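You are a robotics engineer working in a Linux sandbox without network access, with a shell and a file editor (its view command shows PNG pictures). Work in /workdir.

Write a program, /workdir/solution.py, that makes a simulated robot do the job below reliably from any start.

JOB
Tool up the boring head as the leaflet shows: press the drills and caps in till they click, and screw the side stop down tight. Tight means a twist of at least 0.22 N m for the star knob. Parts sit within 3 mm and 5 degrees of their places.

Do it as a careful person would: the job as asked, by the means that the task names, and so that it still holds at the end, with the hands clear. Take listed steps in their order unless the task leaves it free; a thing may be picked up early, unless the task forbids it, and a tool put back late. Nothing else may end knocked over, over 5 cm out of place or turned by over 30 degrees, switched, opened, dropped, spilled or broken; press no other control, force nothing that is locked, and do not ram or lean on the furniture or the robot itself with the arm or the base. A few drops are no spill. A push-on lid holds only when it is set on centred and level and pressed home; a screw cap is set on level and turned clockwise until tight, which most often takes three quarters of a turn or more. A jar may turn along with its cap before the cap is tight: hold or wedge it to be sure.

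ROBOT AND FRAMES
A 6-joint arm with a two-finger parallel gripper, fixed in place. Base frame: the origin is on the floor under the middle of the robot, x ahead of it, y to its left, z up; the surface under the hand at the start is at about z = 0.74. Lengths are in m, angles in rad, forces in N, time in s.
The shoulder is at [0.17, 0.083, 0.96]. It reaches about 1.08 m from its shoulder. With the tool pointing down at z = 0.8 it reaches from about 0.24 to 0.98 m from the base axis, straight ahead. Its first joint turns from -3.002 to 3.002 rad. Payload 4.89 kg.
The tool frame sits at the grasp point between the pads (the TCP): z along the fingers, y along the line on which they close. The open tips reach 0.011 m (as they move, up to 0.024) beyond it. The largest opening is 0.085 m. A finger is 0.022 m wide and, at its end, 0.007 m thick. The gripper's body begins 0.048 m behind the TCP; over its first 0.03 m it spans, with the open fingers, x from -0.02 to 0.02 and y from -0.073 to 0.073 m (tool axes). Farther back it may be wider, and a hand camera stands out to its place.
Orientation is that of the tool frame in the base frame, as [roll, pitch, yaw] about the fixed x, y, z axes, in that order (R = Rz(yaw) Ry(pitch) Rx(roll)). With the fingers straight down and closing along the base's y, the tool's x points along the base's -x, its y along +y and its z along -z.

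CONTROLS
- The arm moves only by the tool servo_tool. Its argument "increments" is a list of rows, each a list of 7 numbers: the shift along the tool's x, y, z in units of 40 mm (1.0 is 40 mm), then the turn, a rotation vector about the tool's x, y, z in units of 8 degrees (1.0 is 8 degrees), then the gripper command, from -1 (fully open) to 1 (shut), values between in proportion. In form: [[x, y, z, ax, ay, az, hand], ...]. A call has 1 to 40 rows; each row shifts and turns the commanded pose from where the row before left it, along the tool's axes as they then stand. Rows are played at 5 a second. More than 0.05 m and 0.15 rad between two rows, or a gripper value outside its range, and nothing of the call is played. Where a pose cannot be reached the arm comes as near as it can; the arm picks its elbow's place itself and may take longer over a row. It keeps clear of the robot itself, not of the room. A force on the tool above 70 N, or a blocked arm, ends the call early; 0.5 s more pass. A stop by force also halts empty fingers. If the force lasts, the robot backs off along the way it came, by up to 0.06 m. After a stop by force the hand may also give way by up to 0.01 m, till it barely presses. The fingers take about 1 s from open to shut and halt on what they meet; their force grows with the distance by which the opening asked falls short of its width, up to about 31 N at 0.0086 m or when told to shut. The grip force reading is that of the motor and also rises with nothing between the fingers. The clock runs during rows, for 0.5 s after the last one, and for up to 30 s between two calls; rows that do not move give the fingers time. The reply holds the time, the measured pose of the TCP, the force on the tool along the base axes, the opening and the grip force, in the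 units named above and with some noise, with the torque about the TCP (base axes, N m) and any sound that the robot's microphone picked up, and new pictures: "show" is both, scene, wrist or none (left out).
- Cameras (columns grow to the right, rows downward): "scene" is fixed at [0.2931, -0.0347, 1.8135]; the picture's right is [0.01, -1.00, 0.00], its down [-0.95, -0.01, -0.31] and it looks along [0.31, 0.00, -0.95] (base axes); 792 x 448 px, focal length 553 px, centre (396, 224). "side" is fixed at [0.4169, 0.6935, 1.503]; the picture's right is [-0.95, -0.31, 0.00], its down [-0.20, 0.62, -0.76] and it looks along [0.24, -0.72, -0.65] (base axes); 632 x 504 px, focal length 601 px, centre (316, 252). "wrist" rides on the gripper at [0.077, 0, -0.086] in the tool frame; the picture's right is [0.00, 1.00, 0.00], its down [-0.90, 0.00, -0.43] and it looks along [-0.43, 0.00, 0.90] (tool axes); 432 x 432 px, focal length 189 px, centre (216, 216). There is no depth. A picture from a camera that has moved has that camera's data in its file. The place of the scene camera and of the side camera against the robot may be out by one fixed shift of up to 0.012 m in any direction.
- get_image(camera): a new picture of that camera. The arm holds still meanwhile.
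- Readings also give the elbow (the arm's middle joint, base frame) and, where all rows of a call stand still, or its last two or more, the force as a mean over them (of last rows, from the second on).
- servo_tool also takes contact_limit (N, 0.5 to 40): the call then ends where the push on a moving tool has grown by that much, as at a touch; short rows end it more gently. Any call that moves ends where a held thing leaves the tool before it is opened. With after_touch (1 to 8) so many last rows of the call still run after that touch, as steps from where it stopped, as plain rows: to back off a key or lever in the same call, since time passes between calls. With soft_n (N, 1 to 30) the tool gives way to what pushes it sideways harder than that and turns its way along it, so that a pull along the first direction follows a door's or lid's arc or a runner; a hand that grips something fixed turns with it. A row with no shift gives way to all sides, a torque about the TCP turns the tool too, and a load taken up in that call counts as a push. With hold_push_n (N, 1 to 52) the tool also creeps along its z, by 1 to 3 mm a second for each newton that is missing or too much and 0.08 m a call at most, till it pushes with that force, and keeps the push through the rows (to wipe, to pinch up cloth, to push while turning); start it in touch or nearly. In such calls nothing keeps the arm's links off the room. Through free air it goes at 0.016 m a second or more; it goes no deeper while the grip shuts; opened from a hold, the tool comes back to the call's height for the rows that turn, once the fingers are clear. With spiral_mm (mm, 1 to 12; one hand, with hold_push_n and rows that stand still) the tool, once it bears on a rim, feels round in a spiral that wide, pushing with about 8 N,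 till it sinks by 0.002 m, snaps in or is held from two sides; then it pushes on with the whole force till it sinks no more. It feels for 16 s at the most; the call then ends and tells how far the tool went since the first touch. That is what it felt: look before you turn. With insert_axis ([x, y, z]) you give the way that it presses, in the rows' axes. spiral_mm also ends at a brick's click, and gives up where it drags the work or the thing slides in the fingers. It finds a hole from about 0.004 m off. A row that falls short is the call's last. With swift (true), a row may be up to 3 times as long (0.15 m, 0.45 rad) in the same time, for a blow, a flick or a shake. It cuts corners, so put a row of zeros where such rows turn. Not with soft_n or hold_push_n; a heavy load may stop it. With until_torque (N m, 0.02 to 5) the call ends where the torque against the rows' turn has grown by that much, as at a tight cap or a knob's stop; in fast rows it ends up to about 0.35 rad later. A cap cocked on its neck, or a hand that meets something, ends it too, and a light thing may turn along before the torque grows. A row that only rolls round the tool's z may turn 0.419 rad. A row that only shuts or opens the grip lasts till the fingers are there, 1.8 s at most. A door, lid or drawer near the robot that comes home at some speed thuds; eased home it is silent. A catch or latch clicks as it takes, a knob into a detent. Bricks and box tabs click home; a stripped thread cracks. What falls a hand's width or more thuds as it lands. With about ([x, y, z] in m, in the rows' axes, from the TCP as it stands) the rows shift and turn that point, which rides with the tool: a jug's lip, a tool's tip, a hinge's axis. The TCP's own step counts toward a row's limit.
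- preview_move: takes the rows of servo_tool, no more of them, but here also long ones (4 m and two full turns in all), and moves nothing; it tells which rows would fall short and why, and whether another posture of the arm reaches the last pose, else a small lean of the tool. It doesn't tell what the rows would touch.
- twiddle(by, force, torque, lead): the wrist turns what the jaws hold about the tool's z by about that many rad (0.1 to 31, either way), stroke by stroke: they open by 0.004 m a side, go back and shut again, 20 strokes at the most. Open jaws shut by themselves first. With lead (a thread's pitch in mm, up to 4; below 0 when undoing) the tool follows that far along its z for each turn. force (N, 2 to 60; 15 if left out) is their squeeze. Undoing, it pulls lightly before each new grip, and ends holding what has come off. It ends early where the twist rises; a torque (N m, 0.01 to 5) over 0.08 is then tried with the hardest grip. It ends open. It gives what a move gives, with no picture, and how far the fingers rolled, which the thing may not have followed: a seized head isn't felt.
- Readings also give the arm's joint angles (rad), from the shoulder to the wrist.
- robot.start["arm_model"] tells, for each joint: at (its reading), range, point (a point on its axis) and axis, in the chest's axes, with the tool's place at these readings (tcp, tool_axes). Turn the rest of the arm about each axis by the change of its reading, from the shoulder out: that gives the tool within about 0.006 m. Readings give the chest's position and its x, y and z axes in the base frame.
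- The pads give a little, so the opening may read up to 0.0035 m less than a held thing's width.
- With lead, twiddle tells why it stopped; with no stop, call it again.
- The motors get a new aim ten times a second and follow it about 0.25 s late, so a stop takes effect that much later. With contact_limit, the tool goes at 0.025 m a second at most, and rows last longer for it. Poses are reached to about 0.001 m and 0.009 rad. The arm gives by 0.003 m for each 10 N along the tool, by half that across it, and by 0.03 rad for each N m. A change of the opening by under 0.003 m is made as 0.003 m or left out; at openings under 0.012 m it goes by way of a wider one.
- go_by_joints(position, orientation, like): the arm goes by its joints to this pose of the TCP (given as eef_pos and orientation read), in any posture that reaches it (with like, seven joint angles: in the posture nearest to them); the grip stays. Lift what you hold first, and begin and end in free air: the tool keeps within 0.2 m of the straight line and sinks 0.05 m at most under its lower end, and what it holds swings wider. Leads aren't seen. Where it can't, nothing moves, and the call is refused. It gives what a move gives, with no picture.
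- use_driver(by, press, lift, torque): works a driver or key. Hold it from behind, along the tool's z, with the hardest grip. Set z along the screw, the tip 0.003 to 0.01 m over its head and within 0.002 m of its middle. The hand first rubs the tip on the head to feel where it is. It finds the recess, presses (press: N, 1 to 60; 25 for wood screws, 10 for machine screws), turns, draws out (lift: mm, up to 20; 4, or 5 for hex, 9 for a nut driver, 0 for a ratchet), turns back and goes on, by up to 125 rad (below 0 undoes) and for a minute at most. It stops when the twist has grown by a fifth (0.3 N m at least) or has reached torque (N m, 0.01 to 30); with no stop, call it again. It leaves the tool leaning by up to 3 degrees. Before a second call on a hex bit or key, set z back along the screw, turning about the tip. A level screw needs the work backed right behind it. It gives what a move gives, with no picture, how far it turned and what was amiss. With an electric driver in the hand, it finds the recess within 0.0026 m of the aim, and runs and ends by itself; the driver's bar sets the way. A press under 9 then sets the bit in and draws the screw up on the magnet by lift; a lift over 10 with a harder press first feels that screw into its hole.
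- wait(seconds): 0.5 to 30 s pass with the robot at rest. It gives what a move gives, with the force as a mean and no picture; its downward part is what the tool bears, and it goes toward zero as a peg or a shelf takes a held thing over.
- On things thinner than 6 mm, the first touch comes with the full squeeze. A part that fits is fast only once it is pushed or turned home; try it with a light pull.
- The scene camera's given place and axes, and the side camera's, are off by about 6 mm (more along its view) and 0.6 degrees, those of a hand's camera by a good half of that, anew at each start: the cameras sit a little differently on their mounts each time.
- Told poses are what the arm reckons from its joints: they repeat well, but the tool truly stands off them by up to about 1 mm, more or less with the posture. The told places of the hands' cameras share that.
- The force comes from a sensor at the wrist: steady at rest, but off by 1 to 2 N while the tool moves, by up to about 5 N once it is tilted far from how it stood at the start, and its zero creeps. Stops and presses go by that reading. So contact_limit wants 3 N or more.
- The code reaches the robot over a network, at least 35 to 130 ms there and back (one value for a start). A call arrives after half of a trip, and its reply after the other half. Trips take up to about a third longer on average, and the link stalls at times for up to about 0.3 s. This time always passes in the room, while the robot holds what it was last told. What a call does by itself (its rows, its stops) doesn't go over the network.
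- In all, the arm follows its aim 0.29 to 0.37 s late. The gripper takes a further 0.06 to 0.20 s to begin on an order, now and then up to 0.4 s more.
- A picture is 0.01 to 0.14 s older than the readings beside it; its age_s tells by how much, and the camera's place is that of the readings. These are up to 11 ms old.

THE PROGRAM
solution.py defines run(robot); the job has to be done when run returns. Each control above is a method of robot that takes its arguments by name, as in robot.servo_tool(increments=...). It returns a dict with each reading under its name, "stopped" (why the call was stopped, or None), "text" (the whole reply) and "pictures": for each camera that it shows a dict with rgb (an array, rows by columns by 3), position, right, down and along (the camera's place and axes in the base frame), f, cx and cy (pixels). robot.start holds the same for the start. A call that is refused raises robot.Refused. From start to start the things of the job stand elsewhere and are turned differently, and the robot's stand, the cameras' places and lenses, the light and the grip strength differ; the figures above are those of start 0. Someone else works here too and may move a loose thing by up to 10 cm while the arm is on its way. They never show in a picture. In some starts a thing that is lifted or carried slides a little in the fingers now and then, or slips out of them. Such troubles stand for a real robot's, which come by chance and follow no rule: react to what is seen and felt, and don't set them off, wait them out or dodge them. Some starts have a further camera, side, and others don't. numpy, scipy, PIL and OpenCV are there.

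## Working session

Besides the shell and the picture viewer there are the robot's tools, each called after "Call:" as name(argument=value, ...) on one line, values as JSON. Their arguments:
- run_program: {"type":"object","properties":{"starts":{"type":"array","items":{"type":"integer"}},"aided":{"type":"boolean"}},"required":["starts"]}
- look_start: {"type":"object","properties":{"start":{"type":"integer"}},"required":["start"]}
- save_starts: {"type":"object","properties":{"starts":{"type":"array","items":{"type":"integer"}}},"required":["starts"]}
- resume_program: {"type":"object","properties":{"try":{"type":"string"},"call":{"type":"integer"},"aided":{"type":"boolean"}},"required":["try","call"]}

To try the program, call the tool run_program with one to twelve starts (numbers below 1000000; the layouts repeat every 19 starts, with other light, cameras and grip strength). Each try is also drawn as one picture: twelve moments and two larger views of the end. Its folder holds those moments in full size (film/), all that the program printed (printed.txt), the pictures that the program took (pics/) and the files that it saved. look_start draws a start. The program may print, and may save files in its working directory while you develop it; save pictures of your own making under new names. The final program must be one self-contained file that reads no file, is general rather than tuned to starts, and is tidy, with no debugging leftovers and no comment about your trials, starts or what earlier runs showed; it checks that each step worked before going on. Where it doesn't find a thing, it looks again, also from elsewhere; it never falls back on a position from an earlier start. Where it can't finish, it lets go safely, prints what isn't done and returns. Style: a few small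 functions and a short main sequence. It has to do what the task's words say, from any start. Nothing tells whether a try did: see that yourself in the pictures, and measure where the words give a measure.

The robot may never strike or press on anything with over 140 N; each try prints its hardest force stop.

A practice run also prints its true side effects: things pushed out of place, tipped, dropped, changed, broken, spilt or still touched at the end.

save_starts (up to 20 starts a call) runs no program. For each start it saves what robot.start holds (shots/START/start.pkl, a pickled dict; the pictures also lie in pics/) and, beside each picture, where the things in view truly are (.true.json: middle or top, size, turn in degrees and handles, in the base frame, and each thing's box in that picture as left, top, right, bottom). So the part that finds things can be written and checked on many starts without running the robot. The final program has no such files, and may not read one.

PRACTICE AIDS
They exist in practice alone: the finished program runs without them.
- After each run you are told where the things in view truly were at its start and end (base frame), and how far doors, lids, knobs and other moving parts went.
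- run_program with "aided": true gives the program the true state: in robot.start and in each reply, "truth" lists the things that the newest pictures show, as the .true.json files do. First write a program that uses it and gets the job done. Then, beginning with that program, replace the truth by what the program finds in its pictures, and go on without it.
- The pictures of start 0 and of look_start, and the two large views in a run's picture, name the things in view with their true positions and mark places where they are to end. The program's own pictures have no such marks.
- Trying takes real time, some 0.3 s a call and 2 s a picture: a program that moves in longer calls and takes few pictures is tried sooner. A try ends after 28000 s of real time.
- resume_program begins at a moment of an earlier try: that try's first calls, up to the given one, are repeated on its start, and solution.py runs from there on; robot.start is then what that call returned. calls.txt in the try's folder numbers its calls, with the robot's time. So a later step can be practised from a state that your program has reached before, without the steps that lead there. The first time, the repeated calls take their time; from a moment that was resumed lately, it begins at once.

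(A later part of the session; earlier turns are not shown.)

```bash
cd /workdir && grep -E "^---|medium black|stop|cap|knob" v/truth.txt | cut -c1-150; python3 -c "
import cv2
im=cv2.imread('shots/13/pics/000_scene.png')[0:170,400:680]
cv2.imwrite('v/leaf.png',cv2.resize(im,None,fx=5,fy=5,interpolation=cv2.INTER_CUBIC))
"
```

```text
--- 0 [0.4354, -0.2772, 1.0855] [3.14, 0.0, -3.14] [-0.927, -0.096, 0.0, 1.808, 1.71, 1.571, -0.929] ['scene', 'wrist', 'side'] [-0.0001, -0.0001, 0.9
   blanking cap [0.611, -0.071, 0.75] 56.0 90 [0.74, 0.76]
   blanking cap [0.764, 0.153, 0.75] 39.0 90 [0.738, 0.762]
   medium black drill [0.75, 0.328, 0.786] -90.0 0 [0.747, 0.825]
   side stop [0.539, -0.009, 0.754] -24.0 0 [0.74, 0.768]
   star knob [0.574, -0.139, 0.756] 132.0 0 [0.74, 0.772]
--- 1 [0.5489, 0.1088, 1.0901] [-3.14, 0.0, -3.14] [-0.051, -0.012, 0.0, 1.717, 1.705, 1.573, -0.052] ['scene', 'wrist', 'side'] [-0.0001, 0.0002, 0.9
   blanking cap [0.978, -0.006, 0.75] -123.0 90 [0.74, 0.76]
   blanking cap [0.984, 0.267, 0.75] -115.0 90 [0.74, 0.76]
   medium black drill [0.9, 0.378, 0.786] -90.0 0 [0.747, 0.825]
   side stop [0.725, 0.116, 0.754] 30.0 0 [0.74, 0.768]
   star knob [0.791, -0.392, 0.756] 76.0 0 [0.74, 0.772]
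--- 2 [0.516, -0.0538, 1.0475] [3.141, -0.002, 3.141] [-0.414, -0.098, 0.0, 1.909, 1.81, 1.571, -0.414] ['scene', 'wrist', 'side'] [0.0001, -0.0, 0.96
   blanking cap [0.783, 0.297, 0.75] 87.0 90 [0.74, 0.76]
   blanking cap [0.819, -0.5, 0.75] -3.0 90 [0.74, 0.76]
   medium black drill [0.9, 0.378, 0.786] -90.0 0 [0.747, 0.825]
   side stop [0.646, 0.045, 0.754] -37.0 0 [0.74, 0.768]
   star knob [0.99, -0.286, 0.756] 169.0 0 [0.74, 0.772]
--- 3 [0.5554, 0.0752, 1.0716] [-3.14, 0.0, 3.14] [-0.119, -0.007, 0.0, 1.761, 1.756, 1.573, -0.117] ['scene', 'wrist', 'side'] [0.0, 0.0002, 0.9599]
   blanking cap [0.72, 0.115, 0.75] -63.0 90 [0.74, 0.76]
   blanking cap [1.0, -0.002, 0.75] -80.0 90 [0.74, 0.76]
   medium black drill [0.9, 0.478, 0.786] -90.0 0 [0.747, 0.825]
   side stop [0.73, 0.318, 0.754] -168.0 0 [0.74, 0.768]
   star knob [1.013, -0.157, 0.756] 13.0 0 [0.74, 0.772]
--- 4 [0.5528, 0.0907, 1.0432] [-3.142, 0.0, 3.142] [-0.089, 0.009, 0.0, 1.819, 1.829, 1.571, -0.089] ['scene', 'wrist', 'side'] [-0.0001, 0.0001, 0.9
   blanking cap [0.675, -0.175, 0.75] 55.0 90 [0.74, 0.76]
   blanking cap [0.884, 0.231, 0.75] -141.0 90 [0.74, 0.76]
   medium black drill [0.8, 0.378, 0.786] -90.0 0 [0.747, 0.825]
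   side stop [0.868, -0.005, 0.754] -17.0 0 [0.74, 0.768]
   star knob [0.892, -0.205, 0.756] 93.0 0 [0.74, 0.772]
--- 5 [0.5513, 0.1009, 1.0766] [3.141, 0.0, -3.141] [-0.068, -0.007, 0.0, 1.749, 1.742, 1.571, -0.068] ['scene', 'wrist', 'side'] [0.0001, -0.0001, 0.
   blanking cap [0.67, -0.339, 0.75] -178.0 90 [0.74, 0.76]
   blanking cap [0.694, 0.277, 0.75] 128.0 90 [0.74, 0.76]
   medium black drill [0.8, 0.378, 0.786] -90.0 0 [0.747, 0.825]
   side stop [0.676, -0.017, 0.754] -79.0 0 [0.74, 0.768]
   star knob [0.627, -0.253, 0.756] -158.0 0 [0.74, 0.772]
--- 6 [0.3837, 0.242, 1.0235] [3.141, 0.0, -3.141] [0.304, -0.227, 0.0, 2.079, 1.852, 1.571, 0.304] ['scene', 'wrist', 'side'] [-0.0, -0.0, 0.96]
   blanking cap [0.689, -0.016, 0.75] -178.0 90 [0.74, 0.76]
   blanking cap [0.948, 0.09, 0.75] -107.0 90 [0.74, 0.76]
   medium black drill [0.85, 0.378, 0.786] -90.0 0 [0.747, 0.825]
   side stop [0.72, 0.139, 0.754] -138.0 0 [0.74, 0.768]
   star knob [0.772, 0.04, 0.756] 8.0 1 [0.74, 0.772]
--- 7 [0.5691, 0.1262, 1.0219] [3.141, -0.001, 3.14] [-0.016, 0.08, 0.0, 1.799, 1.878, 1.571, -0.014] ['scene', 'wrist', 'side'] [-0.0001, -0.0001, 0.
   blanking cap [0.771, -0.04, 0.75] -113.0 90 [0.74, 0.76]
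   blanking cap [0.784, 0.033, 0.75] -160.0 90 [0.74, 0.76]
   medium black drill [0.9, 0.478, 0.786] -90.0 0 [0.747, 0.825]
   side stop [0.743, 0.364, 0.754] -179.0 0 [0.74, 0.768]
   star knob [0.995, 0.054, 0.756] 13.0 0 [0.74, 0.772]
--- 8 [0.4973, -0.3324, 1.0801] [-3.141, 0.0, -3.141] [-0.897, 0.106, 0.0, 1.62, 1.726, 1.571, -0.895] ['scene', 'wrist', 'side'] [-0.0001, -0.0001, 0
   blanking cap [0.694, -0.163, 0.75] 119.0 90 [0.74, 0.76]
   blanking cap [0.7, 0.104, 0.75] -8.0 90 [0.74, 0.76]
   medium black drill [0.8, 0.428, 0.786] -90.0 0 [0.747, 0.825]
   side stop [0.667, 0.27, 0.754] 78.0 0 [0.74, 0.768]
   star knob [0.843, -0.024, 0.756] 17.0 0 [0.74, 0.772]
--- 9 [0.555, 0.0776, 1.0327] [-3.141, 0.002, 3.142] [-0.115, 0.016, 0.0, 1.841, 1.857, 1.571, -0.115] ['scene', 'wrist', 'side'] [0.0001, 0.0001, 0.9
   blanking cap [0.801, 0.149, 0.75] 38.0 90 [0.74, 0.76]
   blanking cap [0.841, -0.172, 0.75] 27.0 90 [0.74, 0.76]
   medium black drill [0.95, 0.328, 0.786] -90.0 0 [0.747, 0.825]
   side stop [1.032, 0.3, 0.754] -6.0 0 [0.74, 0.768]
   star knob [0.87, -0.039, 0.756] -166.0 0 [0.74, 0.772]
--- 10 [0.428, 0.2117, 1.0491] [3.141, 0.0, 3.141] [0.201, -0.188, 0.0, 1.981, 1.792, 1.571, 0.201] ['scene', 'wrist', 'side'] [0.0002, -0.0001, 0.959
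   blanking cap [0.604, -0.148, 0.75] 138.0 90 [0.74, 0.76]
   blanking cap [0.878, -0.066, 0.75] -153.0 90 [0.74, 0.76]
   medium black drill [0.8, 0.328, 0.786] -90.0 0 [0.747, 0.825]
   side stop [0.801, 0.415, 0.754] -15.0 0 [0.74, 0.768]
   star knob [0.824, -0.533, 0.756] -20.0 0 [0.74, 0.772]
--- 11 [0.4605, -0.4025, 1.0287] [3.141, 0.0, 3.142] [-1.026, 0.176, 0.0, 1.672, 1.848, 1.571, -1.026] ['scene', 'wrist', 'side'] [0.0002, -0.0, 0.960
   blanking cap [0.83, -0.208, 0.75] 82.0 90 [0.74, 0.76]
   blanking cap [0.9, 0.42, 0.75] 152.0 90 [0.74, 0.76]
   medium black drill [0.8, 0.378, 0.786] -90.0 0 [0.747, 0.825]
   side stop [0.562, 0.024, 0.754] -7.0 0 [0.74, 0.768]
   star knob [0.894, -0.245, 0.756] 87.0 0 [0.74, 0.772]
--- 12 [0.5293, 0.1842, 1.0365] [3.141, 0.0, 3.142] [0.105, 0.019, 0.0, 1.826, 1.847, 1.571, 0.105] ['scene', 'wrist', 'side'] [0.0001, -0.0, 0.9601]
   blanking cap [0.741, 0.021, 0.75] 127.0 90 [0.74, 0.76]
   blanking cap [0.935, 0.38, 0.75] 42.0 90 [0.74, 0.76]
   medium black drill [0.85, 0.478, 0.786] -90.0 0 [0.747, 0.825]
   side stop [0.614, 0.448, 0.754] 95.0 0 [0.74, 0.768]
   star knob [0.716, 0.125, 0.756] 172.0 0 [0.74, 0.772]
--- 13 [0.4481, 0.3564, 1.1136] [-3.141, 0.0, 3.141] [0.487, 0.044, 0.0, 1.6, 1.644, 1.571, 0.487] ['scene', 'wrist', 'side'] [-0.0001, 0.0, 0.9601]
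   blanking cap [0.865, 0.051, 0.75] -121.0 90 [0.74, 0.76]
   blanking cap [0.874, 0.137, 0.75] 13.0 90 [0.74, 0.76]
   medium black drill [0.8, 0.478, 0.786] -90.0 0 [0.747, 0.825]
   side stop [0.584, 0.459, 0.754] -117.0 0 [0.74, 0.768]
   star knob [0.717, 0.018, 0.756] 167.0 0 [0.74, 0.772]
--- 14 [0.4287, -0.0656, 1.0451] [-3.141, 0.0, 3.141] [-0.541, -0.323, 0.0, 2.089, 1.766, 1.571, -0.541] ['scene', 'wrist', 'side'] [-0.0, -0.0001, 0.
   blanking cap [0.826, -0.186, 0.75] -14.0 90 [0.74, 0.76]
   blanking cap [0.855, 0.365, 0.75] -39.0 90 [0.74, 0.76]
   medium black drill [0.75, 0.478, 0.786] -90.0 0 [0.747, 0.825]
   side stop [0.834, 0.135, 0.754] 170.0 0 [0.74, 0.768]
   star knob [0.669, 0.142, 0.756] 47.0 0 [0.74, 0.772]
--- 15 [0.2731, 0.5301, 1.0796] [-3.141, 0.0, -3.14] [0.951, 0.161, 0.0, 1.559, 1.717, 1.571, 0.949] ['scene', 'wrist', 'side'] [0.0, 0.0001, 0.9601]
   blanking cap [0.562, 0.641, 0.75] 43.0 90 [0.74, 0.76]
   blanking cap [0.628, 0.263, 0.75] 12.0 90 [0.74, 0.76]
   medium black drill [0.369, 0.692, 0.786] -45.0 0 [0.747, 0.825]
   side stop [0.419, 0.804, 0.754] -4.0 0 [0.74, 0.768]
   star knob [0.584, 0.354, 0.756] 96.0 0 [0.74, 0.772]
--- 16 [0.5604, -0.0086, 1.067] [3.14, 0.0, 3.142] [-0.288, -0.005, 0.0, 1.772, 1.765, 1.569, -0.288] ['scene', 'wrist', 'side'] [-0.0, 0.0, 0.9603]
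   blanking cap [0.97, 0.085, 0.75] -123.0 90 [0.74, 0.76]
   blanking cap [0.978, 0.004, 0.75] -155.0 90 [0.74, 0.76]
   medium black drill [0.9, 0.428, 0.786] -90.0 0 [0.747, 0.825]
   side stop [0.72, 0.3, 0.754] 149.0 0 [0.74, 0.768]
   star knob [0.65, -0.134, 0.756] 113.0 0 [0.74, 0.772]
--- 17 [0.564, -0.2266, 1.0187] [3.141, 0.0, 3.141] [-0.667, 0.148, 0.0, 1.733, 1.881, 1.571, -0.667] ['scene', 'wrist', 'side'] [0.0001, -0.0002, 0.9
   blanking cap [0.77, -0.249, 0.75] -98.0 90 [0.74, 0.76]
   blanking cap [0.967, 0.245, 0.75] -169.0 90 [0.738, 0.762]
   medium black drill [0.9, 0.428, 0.786] -90.0 0 [0.747, 0.825]
   side stop [0.739, 0.398, 0.754] 125.0 0 [0.74, 0.768]
   star knob [0.97, -0.352, 0.756] -56.0 0 [0.74, 0.772]
--- 18 [0.3878, -0.2027, 1.1012] [-3.141, 0.0, -3.14] [-0.909, -0.311, 0.0, 1.936, 1.625, 1.571, -0.911] ['scene', 'wrist', 'side'] [-0.0001, -0.0002,
   blanking cap [0.939, 0.444, 0.75] -115.0 90 [0.74, 0.76]
   blanking cap [0.994, 0.121, 0.75] -11.0 90 [0.74, 0.76]
   medium black drill [0.9, 0.478, 0.786] -90.0 0 [0.747, 0.825]
   side stop [0.758, 0.076, 0.754] 8.0 0 [0.74, 0.768]
   star knob [0.819, -0.04, 0.756] -115.0 0 [0.74, 0.772]
```

View /workdir/v/leaf.png

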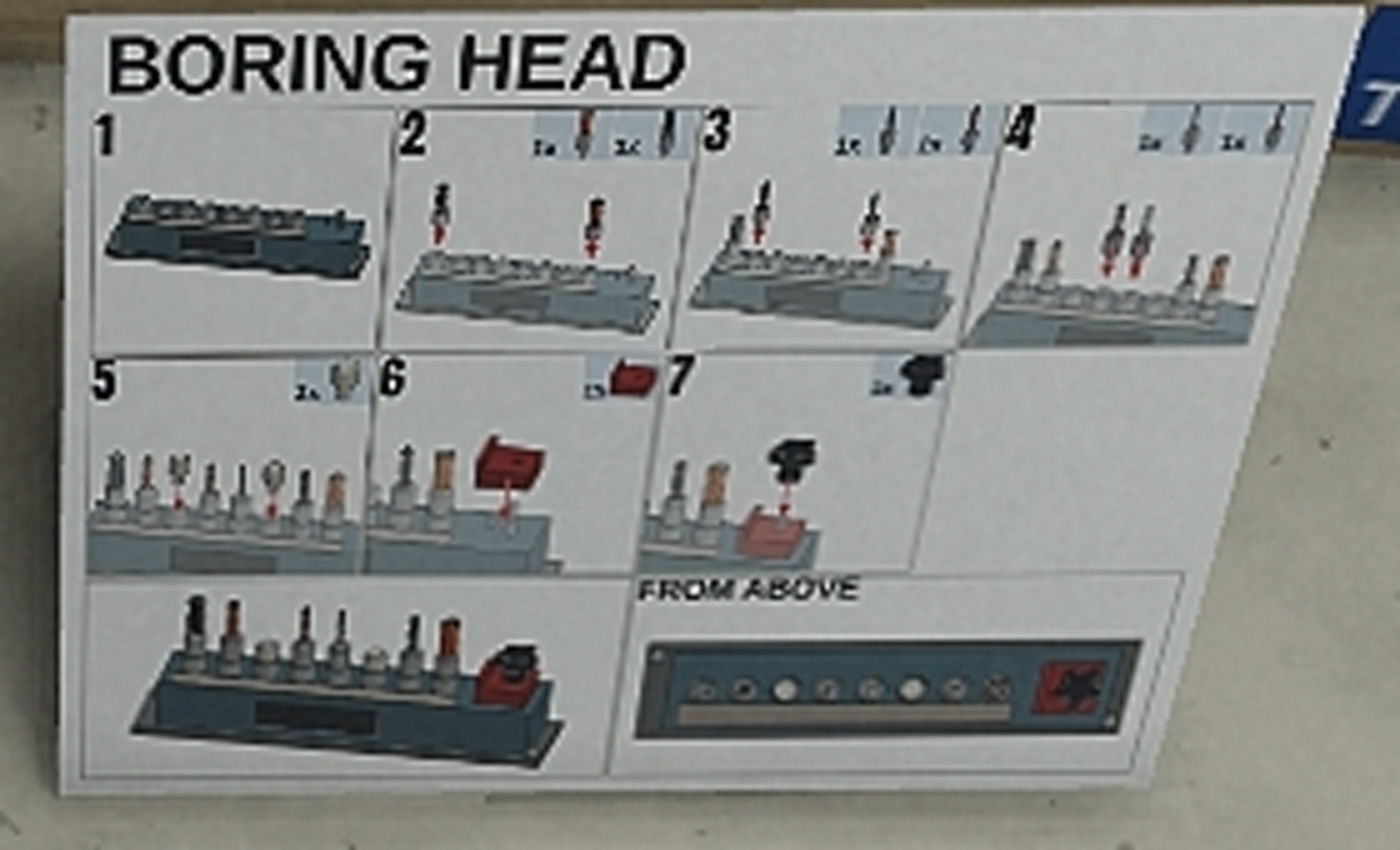

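View /workdir/runs/002_start1/pics/000_side.png

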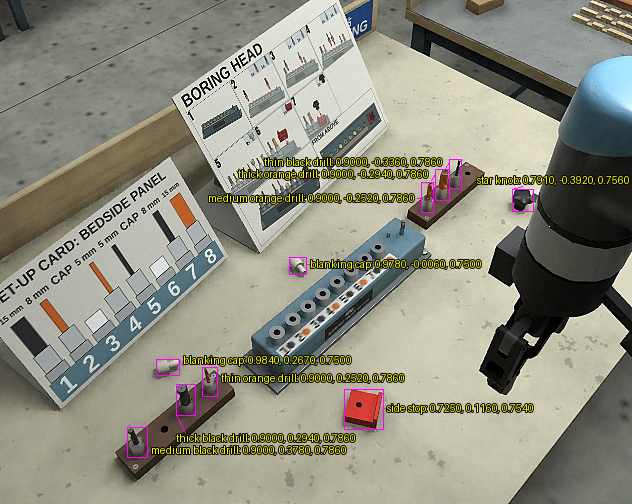

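```bash
cd /workdir && python3 -c "
import pickle,json,numpy as np
np.set_printoptions(precision=4,suppress=True)
for i in (0,4,9,15):
    s=pickle.load(open(f'shots/{i}/start.pkl','rb'))
    m=s['arm_model']
    print(i);
    for k in m: print('  ',k,m[k])
"
cat > lib0.py <<'EOF'
import numpy as np, pickle
from scipy.spatial.transform import Rotation as Rot
def rot(r): return Rot.from_euler('xyz', r['orientation']).as_matrix()
def tool(yaw, lean=0.0):
    # camera side is behind; yaw: way the camera looks; lean: fingers point forward by that much
    return Rot.from_euler('z', yaw).as_matrix() @ Rot.from_euler('y', -lean).as_matrix() @ np.diag([-1.,1,-1])
class A:
    def __init__(s, robot):
        s.r=robot; s.last=robot.start; s.hand=-1; s.log=[]
    @property
    def p(s): return np.array(s.last['eef_pos'])
    @property
    def R(s): return rot(s.last)
    def rows(s,p,R,step=0.04,turn=0.13):
        p0,R0=s.p,s.R
        rv=Rot.from_matrix(R0.T@R).as_rotvec()
        n=int(max(1,np.ceil(np.linalg.norm(p-p0)/step),np.ceil(np.linalg.norm(rv)/turn)))
        out=[]
        for i in range(n):
            Ri=R0@Rot.from_rotvec(rv*i/n).as_matrix()
            out.append(list(Ri.T@(p-p0)/n/0.04)+list(rv/n/np.radians(8))+[s.hand])
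        return [[float(x) for x in r] for r in out]
    def servo(s,rows,**k):
        s.last=s.r.servo_tool(increments=rows,**k); return s.last
    def go(s,p,R=None,step=0.04,**k):
        p=np.array(p,float); R=s.R if R is None else R
        rows=s.rows(p,R,step)
        while len(rows)>40:
            s.servo(rows[:40]); rows=s.rows(p,R,step)
        r=s.servo(rows,**k)
        print('go',np.round(p,4),'err mm',np.round((s.p-p)*1e3,1),np.round(Rot.from_matrix(s.R@R.T).as_rotvec(),4),r['stopped'],r['wrist_force'],r['time'])
        return r
    def grip(s,h,n=5):
        s.hand=h; return s.servo([[0,0,0,0,0,0,h]]*n)
    def pic(s,cam='wrist',tag=''):
        r=s.r.get_image(camera=cam); s.log.append((tag,cam,r,s.last)); return r
    def save(s,name='log.pkl'):
        pickle.dump(s.log,open(name,'wb'))
EOF
cat lib0.py > solution.py; cat >> solution.py <<'EOF'
def run(robot):
    a=A(robot)
    T={t['name']:t for t in robot.start['truth']}
    print(robot.start['truth'])
    R=tool(0)
    hx,hy=0.75,-0.029
    a.go([0.6,-0.03,1.0],R)
    r=a.pic('scene'); print(r.keys()); print(r['text'])
    a.go([hx,hy,0.93],R); a.pic()
    a.go([hx+.02,hy+0.07,0.85],R); a.pic()
    a.go([hx+.02,hy-0.03,0.85],R); a.pic()
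    a.go([hx+.02,hy-0.12,0.85],R); a.pic()
    a.go([hx+.02,-0.344,0.90],R); a.pic()
    a.go([hx-.04,-0.344,0.85],tool(0,0.6)); a.pic()
    a.go([hx-.05,hy-0.12,0.85],tool(0,0.6)); a.pic()
    a.go([hx-.05,hy+0.05,0.85],tool(0,0.6)); a.pic()
    a.go([hx-.05,0.244,0.85],tool(0,0.6)); a.pic()
    a.go([0.611,-0.071,0.85],R)
    a.go([0.611,-0.071,0.79],R); a.pic()
    a.go([0.574,-0.139,0.80],R); a.pic()
    a.go([0.54,-0.009,0.80],R); a.pic()
    a.go([0.54,-0.009,0.9],R)
    a.go([0.86,-0.27,0.92],tool(0,0.5)); a.pic()
    a.grip(1); a.pic(); a.pic('side')
    a.save()
EOF
```

```text
0
   at [-0.92729, -0.09582, 0.0, 1.80816, 1.71042, 1.57045, -0.92904]
   range [[-2.96706, 2.96706], [-1.65806, 1.95477], [0.0, 0.0], [0.03491, 2.86234], [-1.15192, 4.76475], [-2.96706, 2.96706], [-3.05433, 3.05433]]
   point [[0.06, 0.0, 0.0], [0.1704, 0.0828, 0.0], [0.1704, 0.0828, 0.0], [0.0412, 0.0367, 0.4231], [0.2741, -0.2737, 0.3677], [0.3757, -0.1975, 0.3677], [0.4356, -0.2774, 0.2675]]
   axis [[0.0, 0.0, 1.0], [0.8, 0.6, 0.0], [0.0, 0.0, 0.0], [0.8, 0.6, 0.0], [-0.8, -0.6, 0.0], [-0.6, 0.8, 0.0019], [-0.0009, 0.0018, -1.0]]
   slides [False, False, False, False, False, False, False]
   tcp [0.4354, -0.2771, 0.1255]
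   tool_axes [[-1.0, -0.0018, 0.0009], [-0.0018, 1.0, 0.0018], [-0.0009, 0.0018, -1.0]]
4
   at [-0.08831, 0.00873, 0.0, 1.81933, 1.82876, 1.57149, -0.08831]
   range [[-2.96706, 2.96706], [-1.65806, 1.95477], [0.0, 0.0], [0.03491, 2.86234], [-1.15192, 4.76475], [-2.96706, 2.96706], [-3.05433, 3.05433]]
   point [[0.06, 0.0, 0.0], [0.0722, 0.1375, 0.0], [0.0722, 0.1375, 0.0], [0.0643, 0.0066, 0.425], [0.4419, -0.0268, 0.3252], [0.4532, 0.0997, 0.3252], [0.5528, 0.0908, 0.2253]]
   axis [[0.0, 0.0, 1.0], [0.0882, 0.9961, 0.0], [0.0, 0.0, 0.0], [0.0882, 0.9961, 0.0], [-0.0882, -0.9961, 0.0], [-0.9961, 0.0882, -0.0006], [0.0005, -0.0007, -1.0]]
   slides [False, False, False, False, False, False, False]
   tcp [0.5529, 0.0907, 0.0832]
   tool_axes [[-1.0, 0.0, -0.0005], [0.0, 1.0, -0.0007], [0.0005, -0.0007, -1.0]]
9
   at [-0.11484, 0.01518, 0.0, 1.8408, 1.85703, 1.57149, -0.11519]
   range [[-2.96706, 2.96706], [-1.65806, 1.95477], [0.0, 0.0], [0.03491, 2.86234], [-1.15192, 4.76475], [-2.96706, 2.96706], [-3.05433, 3.05433]]
   point [[0.06, 0.0, 0.0], [0.0758, 0.1371, 0.0], [0.0758, 0.1371, 0.0], [0.0672, 0.0062, 0.425], [0.4409, -0.0369, 0.3147], [0.4555, 0.0893, 0.3147], [0.5549, 0.0777, 0.2148]]
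   axis [[0.0, 0.0, 1.0], [0.1146, 0.9934, 0.0], [0.0, 0.0, 0.0], [0.1146, 0.9934, 0.0], [-0.1146, -0.9934, 0.0], [-0.9934, 0.1146, -0.0011], [0.001, -0.0008, -1.0]]
   slides [False, False, False, False, False, False, False]
   tcp [0.555, 0.0776, 0.0727]
   tool_axes [[-1.0, -0.0002, -0.001], [-0.0002, 1.0, -0.0008], [0.001, -0.0008, -1.0]]
15
   at [0.9519, 0.16057, 0.0, 1.55823, 1.71793, 1.57097, 0.94946]
   range [[-2.96706, 2.96706], [-1.65806, 1.95477], [0.0, 0.0], [0.03491, 2.86234], [-1.15192, 4.76475], [-2.96706, 2.96706], [-3.05433, 3.05433]]
   point [[0.06, 0.0, 0.0], [-0.0524, 0.0801, 0.0], [-0.0524, 0.0801, 0.0], [0.0937, 0.0594, 0.4195], [0.3186, 0.3752, 0.3618], [0.2152, 0.4489, 0.3618], [0.2732, 0.5303, 0.2617]]
   axis [[0.0, 0.0, 1.0], [-0.8145, 0.5801, 0.0], [0.0, 0.0, 0.0], [-0.8145, 0.5801, 0.0], [0.8145, -0.5801, 0.0], [-0.5801, -0.8145, 0.0008], [-0.0003, -0.0008, -1.0]]
   slides [False, False, False, False, False, False, False]
   tcp [0.2731, 0.5302, 0.1196]
   tool_axes [[-1.0, -0.0025, 0.0003], [-0.0025, 1.0, -0.0008], [-0.0003, -0.0008, -1.0]]
```

Call:
run_program(starts=[0], aided=true)

```text
start 0: the program ran to its end; ended at 34 s after 33 calls; force stops 0; side effects: none; picture: runs/003_start0/film.png
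truly, at the start (base frame, m): side stop middle [0.539, -0.009, 0.754], turned -24.0 degrees; thick black drill middle [0.75, 0.244, 0.786], turned -90.0 degrees; medium orange drill middle [0.75, -0.302, 0.786], turned -90.0 degrees; blanking cap middle [0.764, 0.153, 0.75], turned 39.0 degrees; thin orange drill middle [0.75, 0.202, 0.786], turned -90.0 degrees; thin black drill middle [0.75, -0.386, 0.786], turned -90.0 degrees; blanking cap middle [0.611, -0.071, 0.75], turned 56.0 degrees; medium black drill middle [0.75, 0.328, 0.786], turned -90.0 degrees; thick orange drill middle [0.75, -0.344, 0.786], turned -90.0 degrees; star knob middle [0.574, -0.139, 0.756], turned 132.0 degrees
truly, at the end (base frame, m): side stop middle [0.539, -0.009, 0.754], turned -24.0 degrees; thick black drill middle [0.75, 0.244, 0.786], turned -90.0 degrees; medium orange drill middle [0.75, -0.302, 0.786], turned -90.0 degrees; blanking cap middle [0.764, 0.153, 0.75], turned 39.0 degrees; thin orange drill middle [0.75, 0.202, 0.786], turned -90.0 degrees; thin black drill middle [0.75, -0.386, 0.786], turned -90.0 degrees; blanking cap middle [0.611, -0.071, 0.75], turned 56.0 degrees; medium black drill middle [0.75, 0.328, 0.786], turned -90.0 degrees; thick orange drill middle [0.75, -0.344, 0.786], turned -90.0 degrees; star knob middle [0.574, -0.139, 0.756], turned 132.0 degrees; leaflet middle [0.974, -0.254, 0.873], turned -105.0 degrees
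.019, 0.078], 'yaw': -90.0, 'tilt': 0, 'foot_top_z': [0.747, 0.825]}, {'name': 'thin black drill', 'centre': [0.75, -0.386, 0.786], 'size': [0.019, 0.019, 0.078], 'yaw': -90.0, 'tilt': 0, 'foot_top_z': [0.747, 0.825]}, {'name': 'blanking cap', 'centre': [0.611, -0.071, 0.75], 'size': [0.02, 0.02, 0.032], 'yaw': 56.0, 'tilt': 90, 'foot_top_z': [0.74, 0.76]}, {'name': 'medium black drill', 'centre': [0.75, 0.328, 0.786], 'size': [0.019, 0.019, 0.078], 'yaw': -90.0, 'tilt': 0, 'foot_top_z': [0.747, 0.825]}, {'name': 'thick orange drill', 'centre': [0.75, -0.344, 0.786], 'size': [0.019, 0.019, 0.078], 'yaw': -90.0, 'tilt': 0, 'foot_top_z': [0.747, 0.825]}, {'name': 'star knob', 'centre': [0.574, -0.139, 0.756], 'size': [0.038, 0.036, 0.032], 'yaw': 132.0, 'tilt': 0, 'foot_top_z': [0.74, 0.772]}]
go [ 0.6  -0.03  1.  ] err mm [0.  1.4 0. ] [0.0004 0.002  0.0016] None [-0.1, -0.5, -0.3] 2.4
dict_keys(['stopped', 'text', 'taken', 'truth', 'pictures'])
taken
go [ 0.75  -0.029  0.93 ] err mm [ 0.5 -1.  -0.6] [-0.0006  0.005   0.0016] None [-0.5, 0.1, -0.1] 4.2
go [0.77  0.041 0.85 ] err mm [-0.1  0.5  0.7] [-0.0004 -0.003   0.0016] None [-0.4, 0.2, -0.3] 5.6
go [ 0.77  -0.059  0.85 ] err mm [-0.3 -0.7  0.8] [ 0.0036 -0.005  -0.0066] None [0.3, 0.5, -0.1] 7.0
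go [ 0.77  -0.149  0.85 ] err mm [ 0.7 -0.6  0.1] [0.0016 0.003  0.0016] None [-0.2, 0.1, -0.8] 8.4
go [ 0.77  -0.344  0.9  ] err mm [-0.4  0.5  0.2] [-0.0056 -0.006   0.0016] None [-0.2, 0.3, -0.1] 11.3
go [ 0.71  -0.344  0.85 ] err mm [0.3 0.5 0.4] [ 0.0013  0.005  -0.0007] None [0.2, -0.6, -0.1] 13.9
go [ 0.7   -0.149  0.85 ] err mm [-0.5  0.8 -0.5] [-0.0013  0.003  -0.0025] None [-0.1, -1.0, 0.4] 15.7
go [0.7   0.021 0.85 ] err mm [-0.1 -1.1  0.4] [-0.0013 -0.004  -0.0045] None [-0.4, -0.6, -0.2] 17.5
go [0.7   0.244 0.85 ] err mm [-1.4  0.2  0.8] [ 0.0005 -0.004   0.0059] None [-0.2, -0.7, -0.5] 19.6
go [ 0.611 -0.071  0.85 ] err mm [-0.2 -1.3  0.4] [0.0086 0.002  0.0036] None [0.0, 0.3, -0.2] 22.2
go [ 0.611 -0.071  0.79 ] err mm [ 0.3  0.3 -0.8] [-0.0066  0.005  -0.0056] None [-0.4, 0.2, -0.2] 23.3
go [ 0.574 -0.139  0.8  ] err mm [-0.7 -0.2 -0.1] [ 0.0056 -0.007   0.0036] None [0.4, -0.2, -0.1] 24.5
go [ 0.54  -0.009  0.8  ] err mm [ 0.2  0.5 -0.1] [-0.0106  0.004   0.0036] None [0.3, 0.0, -0.8] 26.1
go [ 0.54  -0.009  0.9  ] err mm [ 0.3 -0.7 -0.1] [ 0.0016  0.002  -0.0036] None [0.1, -0.5, -0.5] 27.4
go [ 0.86 -0.27  0.92] err mm [-0.3 -0.7 -0.6] [ 0.004  -0.001  -0.0034] None [-0.3, -0.4, -0.2] 30.4
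```

```bash
cd /workdir && ls runs/003_start0 runs/003_start0/pics; cat runs/003_start0/calls.txt | head -20; tail -5 runs/003_start0/printed.txt; cat > mont.py <<'EOF'
import cv2,sys,numpy as np
def mont(files,out,cols=3,scale=1.0,labels=None):
    ims=[cv2.imread(f) if isinstance(f,str) else f.copy() for f in files]
    ims=[cv2.resize(i,None,fx=scale,fy=scale,interpolation=cv2.INTER_CUBIC if scale>1 else cv2.INTER_AREA) for i in ims]
    h=max(i.shape[0] for i in ims); w=max(i.shape[1] for i in ims)
    rows=(len(ims)+cols-1)//cols
    M=np.zeros((rows*h,cols*w,3),np.uint8)
    for k,i in enumerate(ims):
        l=labels[k] if labels else (files[k].split('/')[-1] if isinstance(files[k],str) else str(k))
        cv2.putText(i,str(l),(3,14),0,0.45,(0,255,255),1)
        M[k//cols*h:k//cols*h+i.shape[0],k%cols*w:k%cols*w+i.shape[1]]=i
    cv2.imwrite(out,M)
if __name__=='__main__':
    mont(sys.argv[4:],sys.argv[1],int(sys.argv[2]),float(sys.argv[3]))
EOF
F=($(ls runs/003_start0/pics/*wrist.png)); echo ${F[@]}; python3 mont.py v/a.png 2 1.8 ${F[@]:1:4};  python3 mont.py v/b.png 2 1.8 ${F[@]:5:4}; python3 mont.py v/c.png 3 1.4 ${F[@]:9:6}
```

```text
runs/003_start0:
calls.txt
film
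film.png
log.pkl
pics
printed.txt
solution.py

runs/003_start0/pics:
000_scene.json
000_scene.png
000_side.json
000_side.png
000_wrist.json
000_wrist.png
002_scene.json
002_scene.png
004_wrist.json
004_wrist.png
006_wrist.json
006_wrist.png
008_wrist.json
008_wrist.png
011_wrist.json
011_wrist.png
013_wrist.json
013_wrist.png
016_wrist.json
016_wrist.png
018_wrist.json
018_wrist.png
020_wrist.json
020_wrist.png
023_wrist.json
023_wrist.png
026_wrist.json
026_wrist.png
028_wrist.json
028_wrist.png
031_wrist.json
031_wrist.png
034_wrist.json
034_wrist.png
037_wrist.json
037_wrist.png
038_side.json
038_side.png
1 2.4 s servo_tool
2 2.5 s get_image
3 4.2 s servo_tool
4 4.3 s get_image
5 5.6 s servo_tool
6 5.7 s get_image
7 7.0 s servo_tool
8 7.1 s get_image
9 8.4 s servo_tool
10 8.4 s get_image
11 11.3 s servo_tool
12 11.4 s get_image
13 13.9 s servo_tool
14 14.0 s get_image
15 15.7 s servo_tool
16 15.8 s get_image
17 17.5 s servo_tool
18 17.6 s get_image
19 19.6 s servo_tool
20 19.7 s get_image
go [ 0.611 -0.071  0.79 ] err mm [ 0.3  0.3 -0.8] [-0.0066  0.005  -0.0056] None [-0.4, 0.2, -0.2] 23.3
go [ 0.574 -0.139  0.8  ] err mm [-0.7 -0.2 -0.1] [ 0.0056 -0.007   0.0036] None [0.4, -0.2, -0.1] 24.5
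go [ 0.54  -0.009  0.8  ] err mm [ 0.2  0.5 -0.1] [-0.0106  0.004   0.0036] None [0.3, 0.0, -0.8] 26.1
go [ 0.54  -0.009  0.9  ] err mm [ 0.3 -0.7 -0.1] [ 0.0016  0.002  -0.0036] None [0.1, -0.5, -0.5] 27.4
go [ 0.86 -0.27  0.92] err mm [-0.3 -0.7 -0.6] [ 0.004  -0.001  -0.0034] None [-0.3, -0.4, -0.2] 30.4
runs/003_start0/pics/000_wrist.png runs/003_start0/pics/004_wrist.png runs/003_start0/pics/006_wrist.png runs/003_start0/pics/008_wrist.png runs/003_start0/pics/011_wrist.png runs/003_start0/pics/013_wrist.png runs/003_start0/pics/016_wrist.png runs/003_start0/pics/018_wrist.png runs/003_start0/pics/020_wrist.png runs/003_start0/pics/023_wrist.png runs/003_start0/pics/026_wrist.png runs/003_start0/pics/028_wrist.png runs/003_start0/pics/031_wrist.png runs/003_start0/pics/034_wrist.png runs/003_start0/pics/037_wrist.png
```

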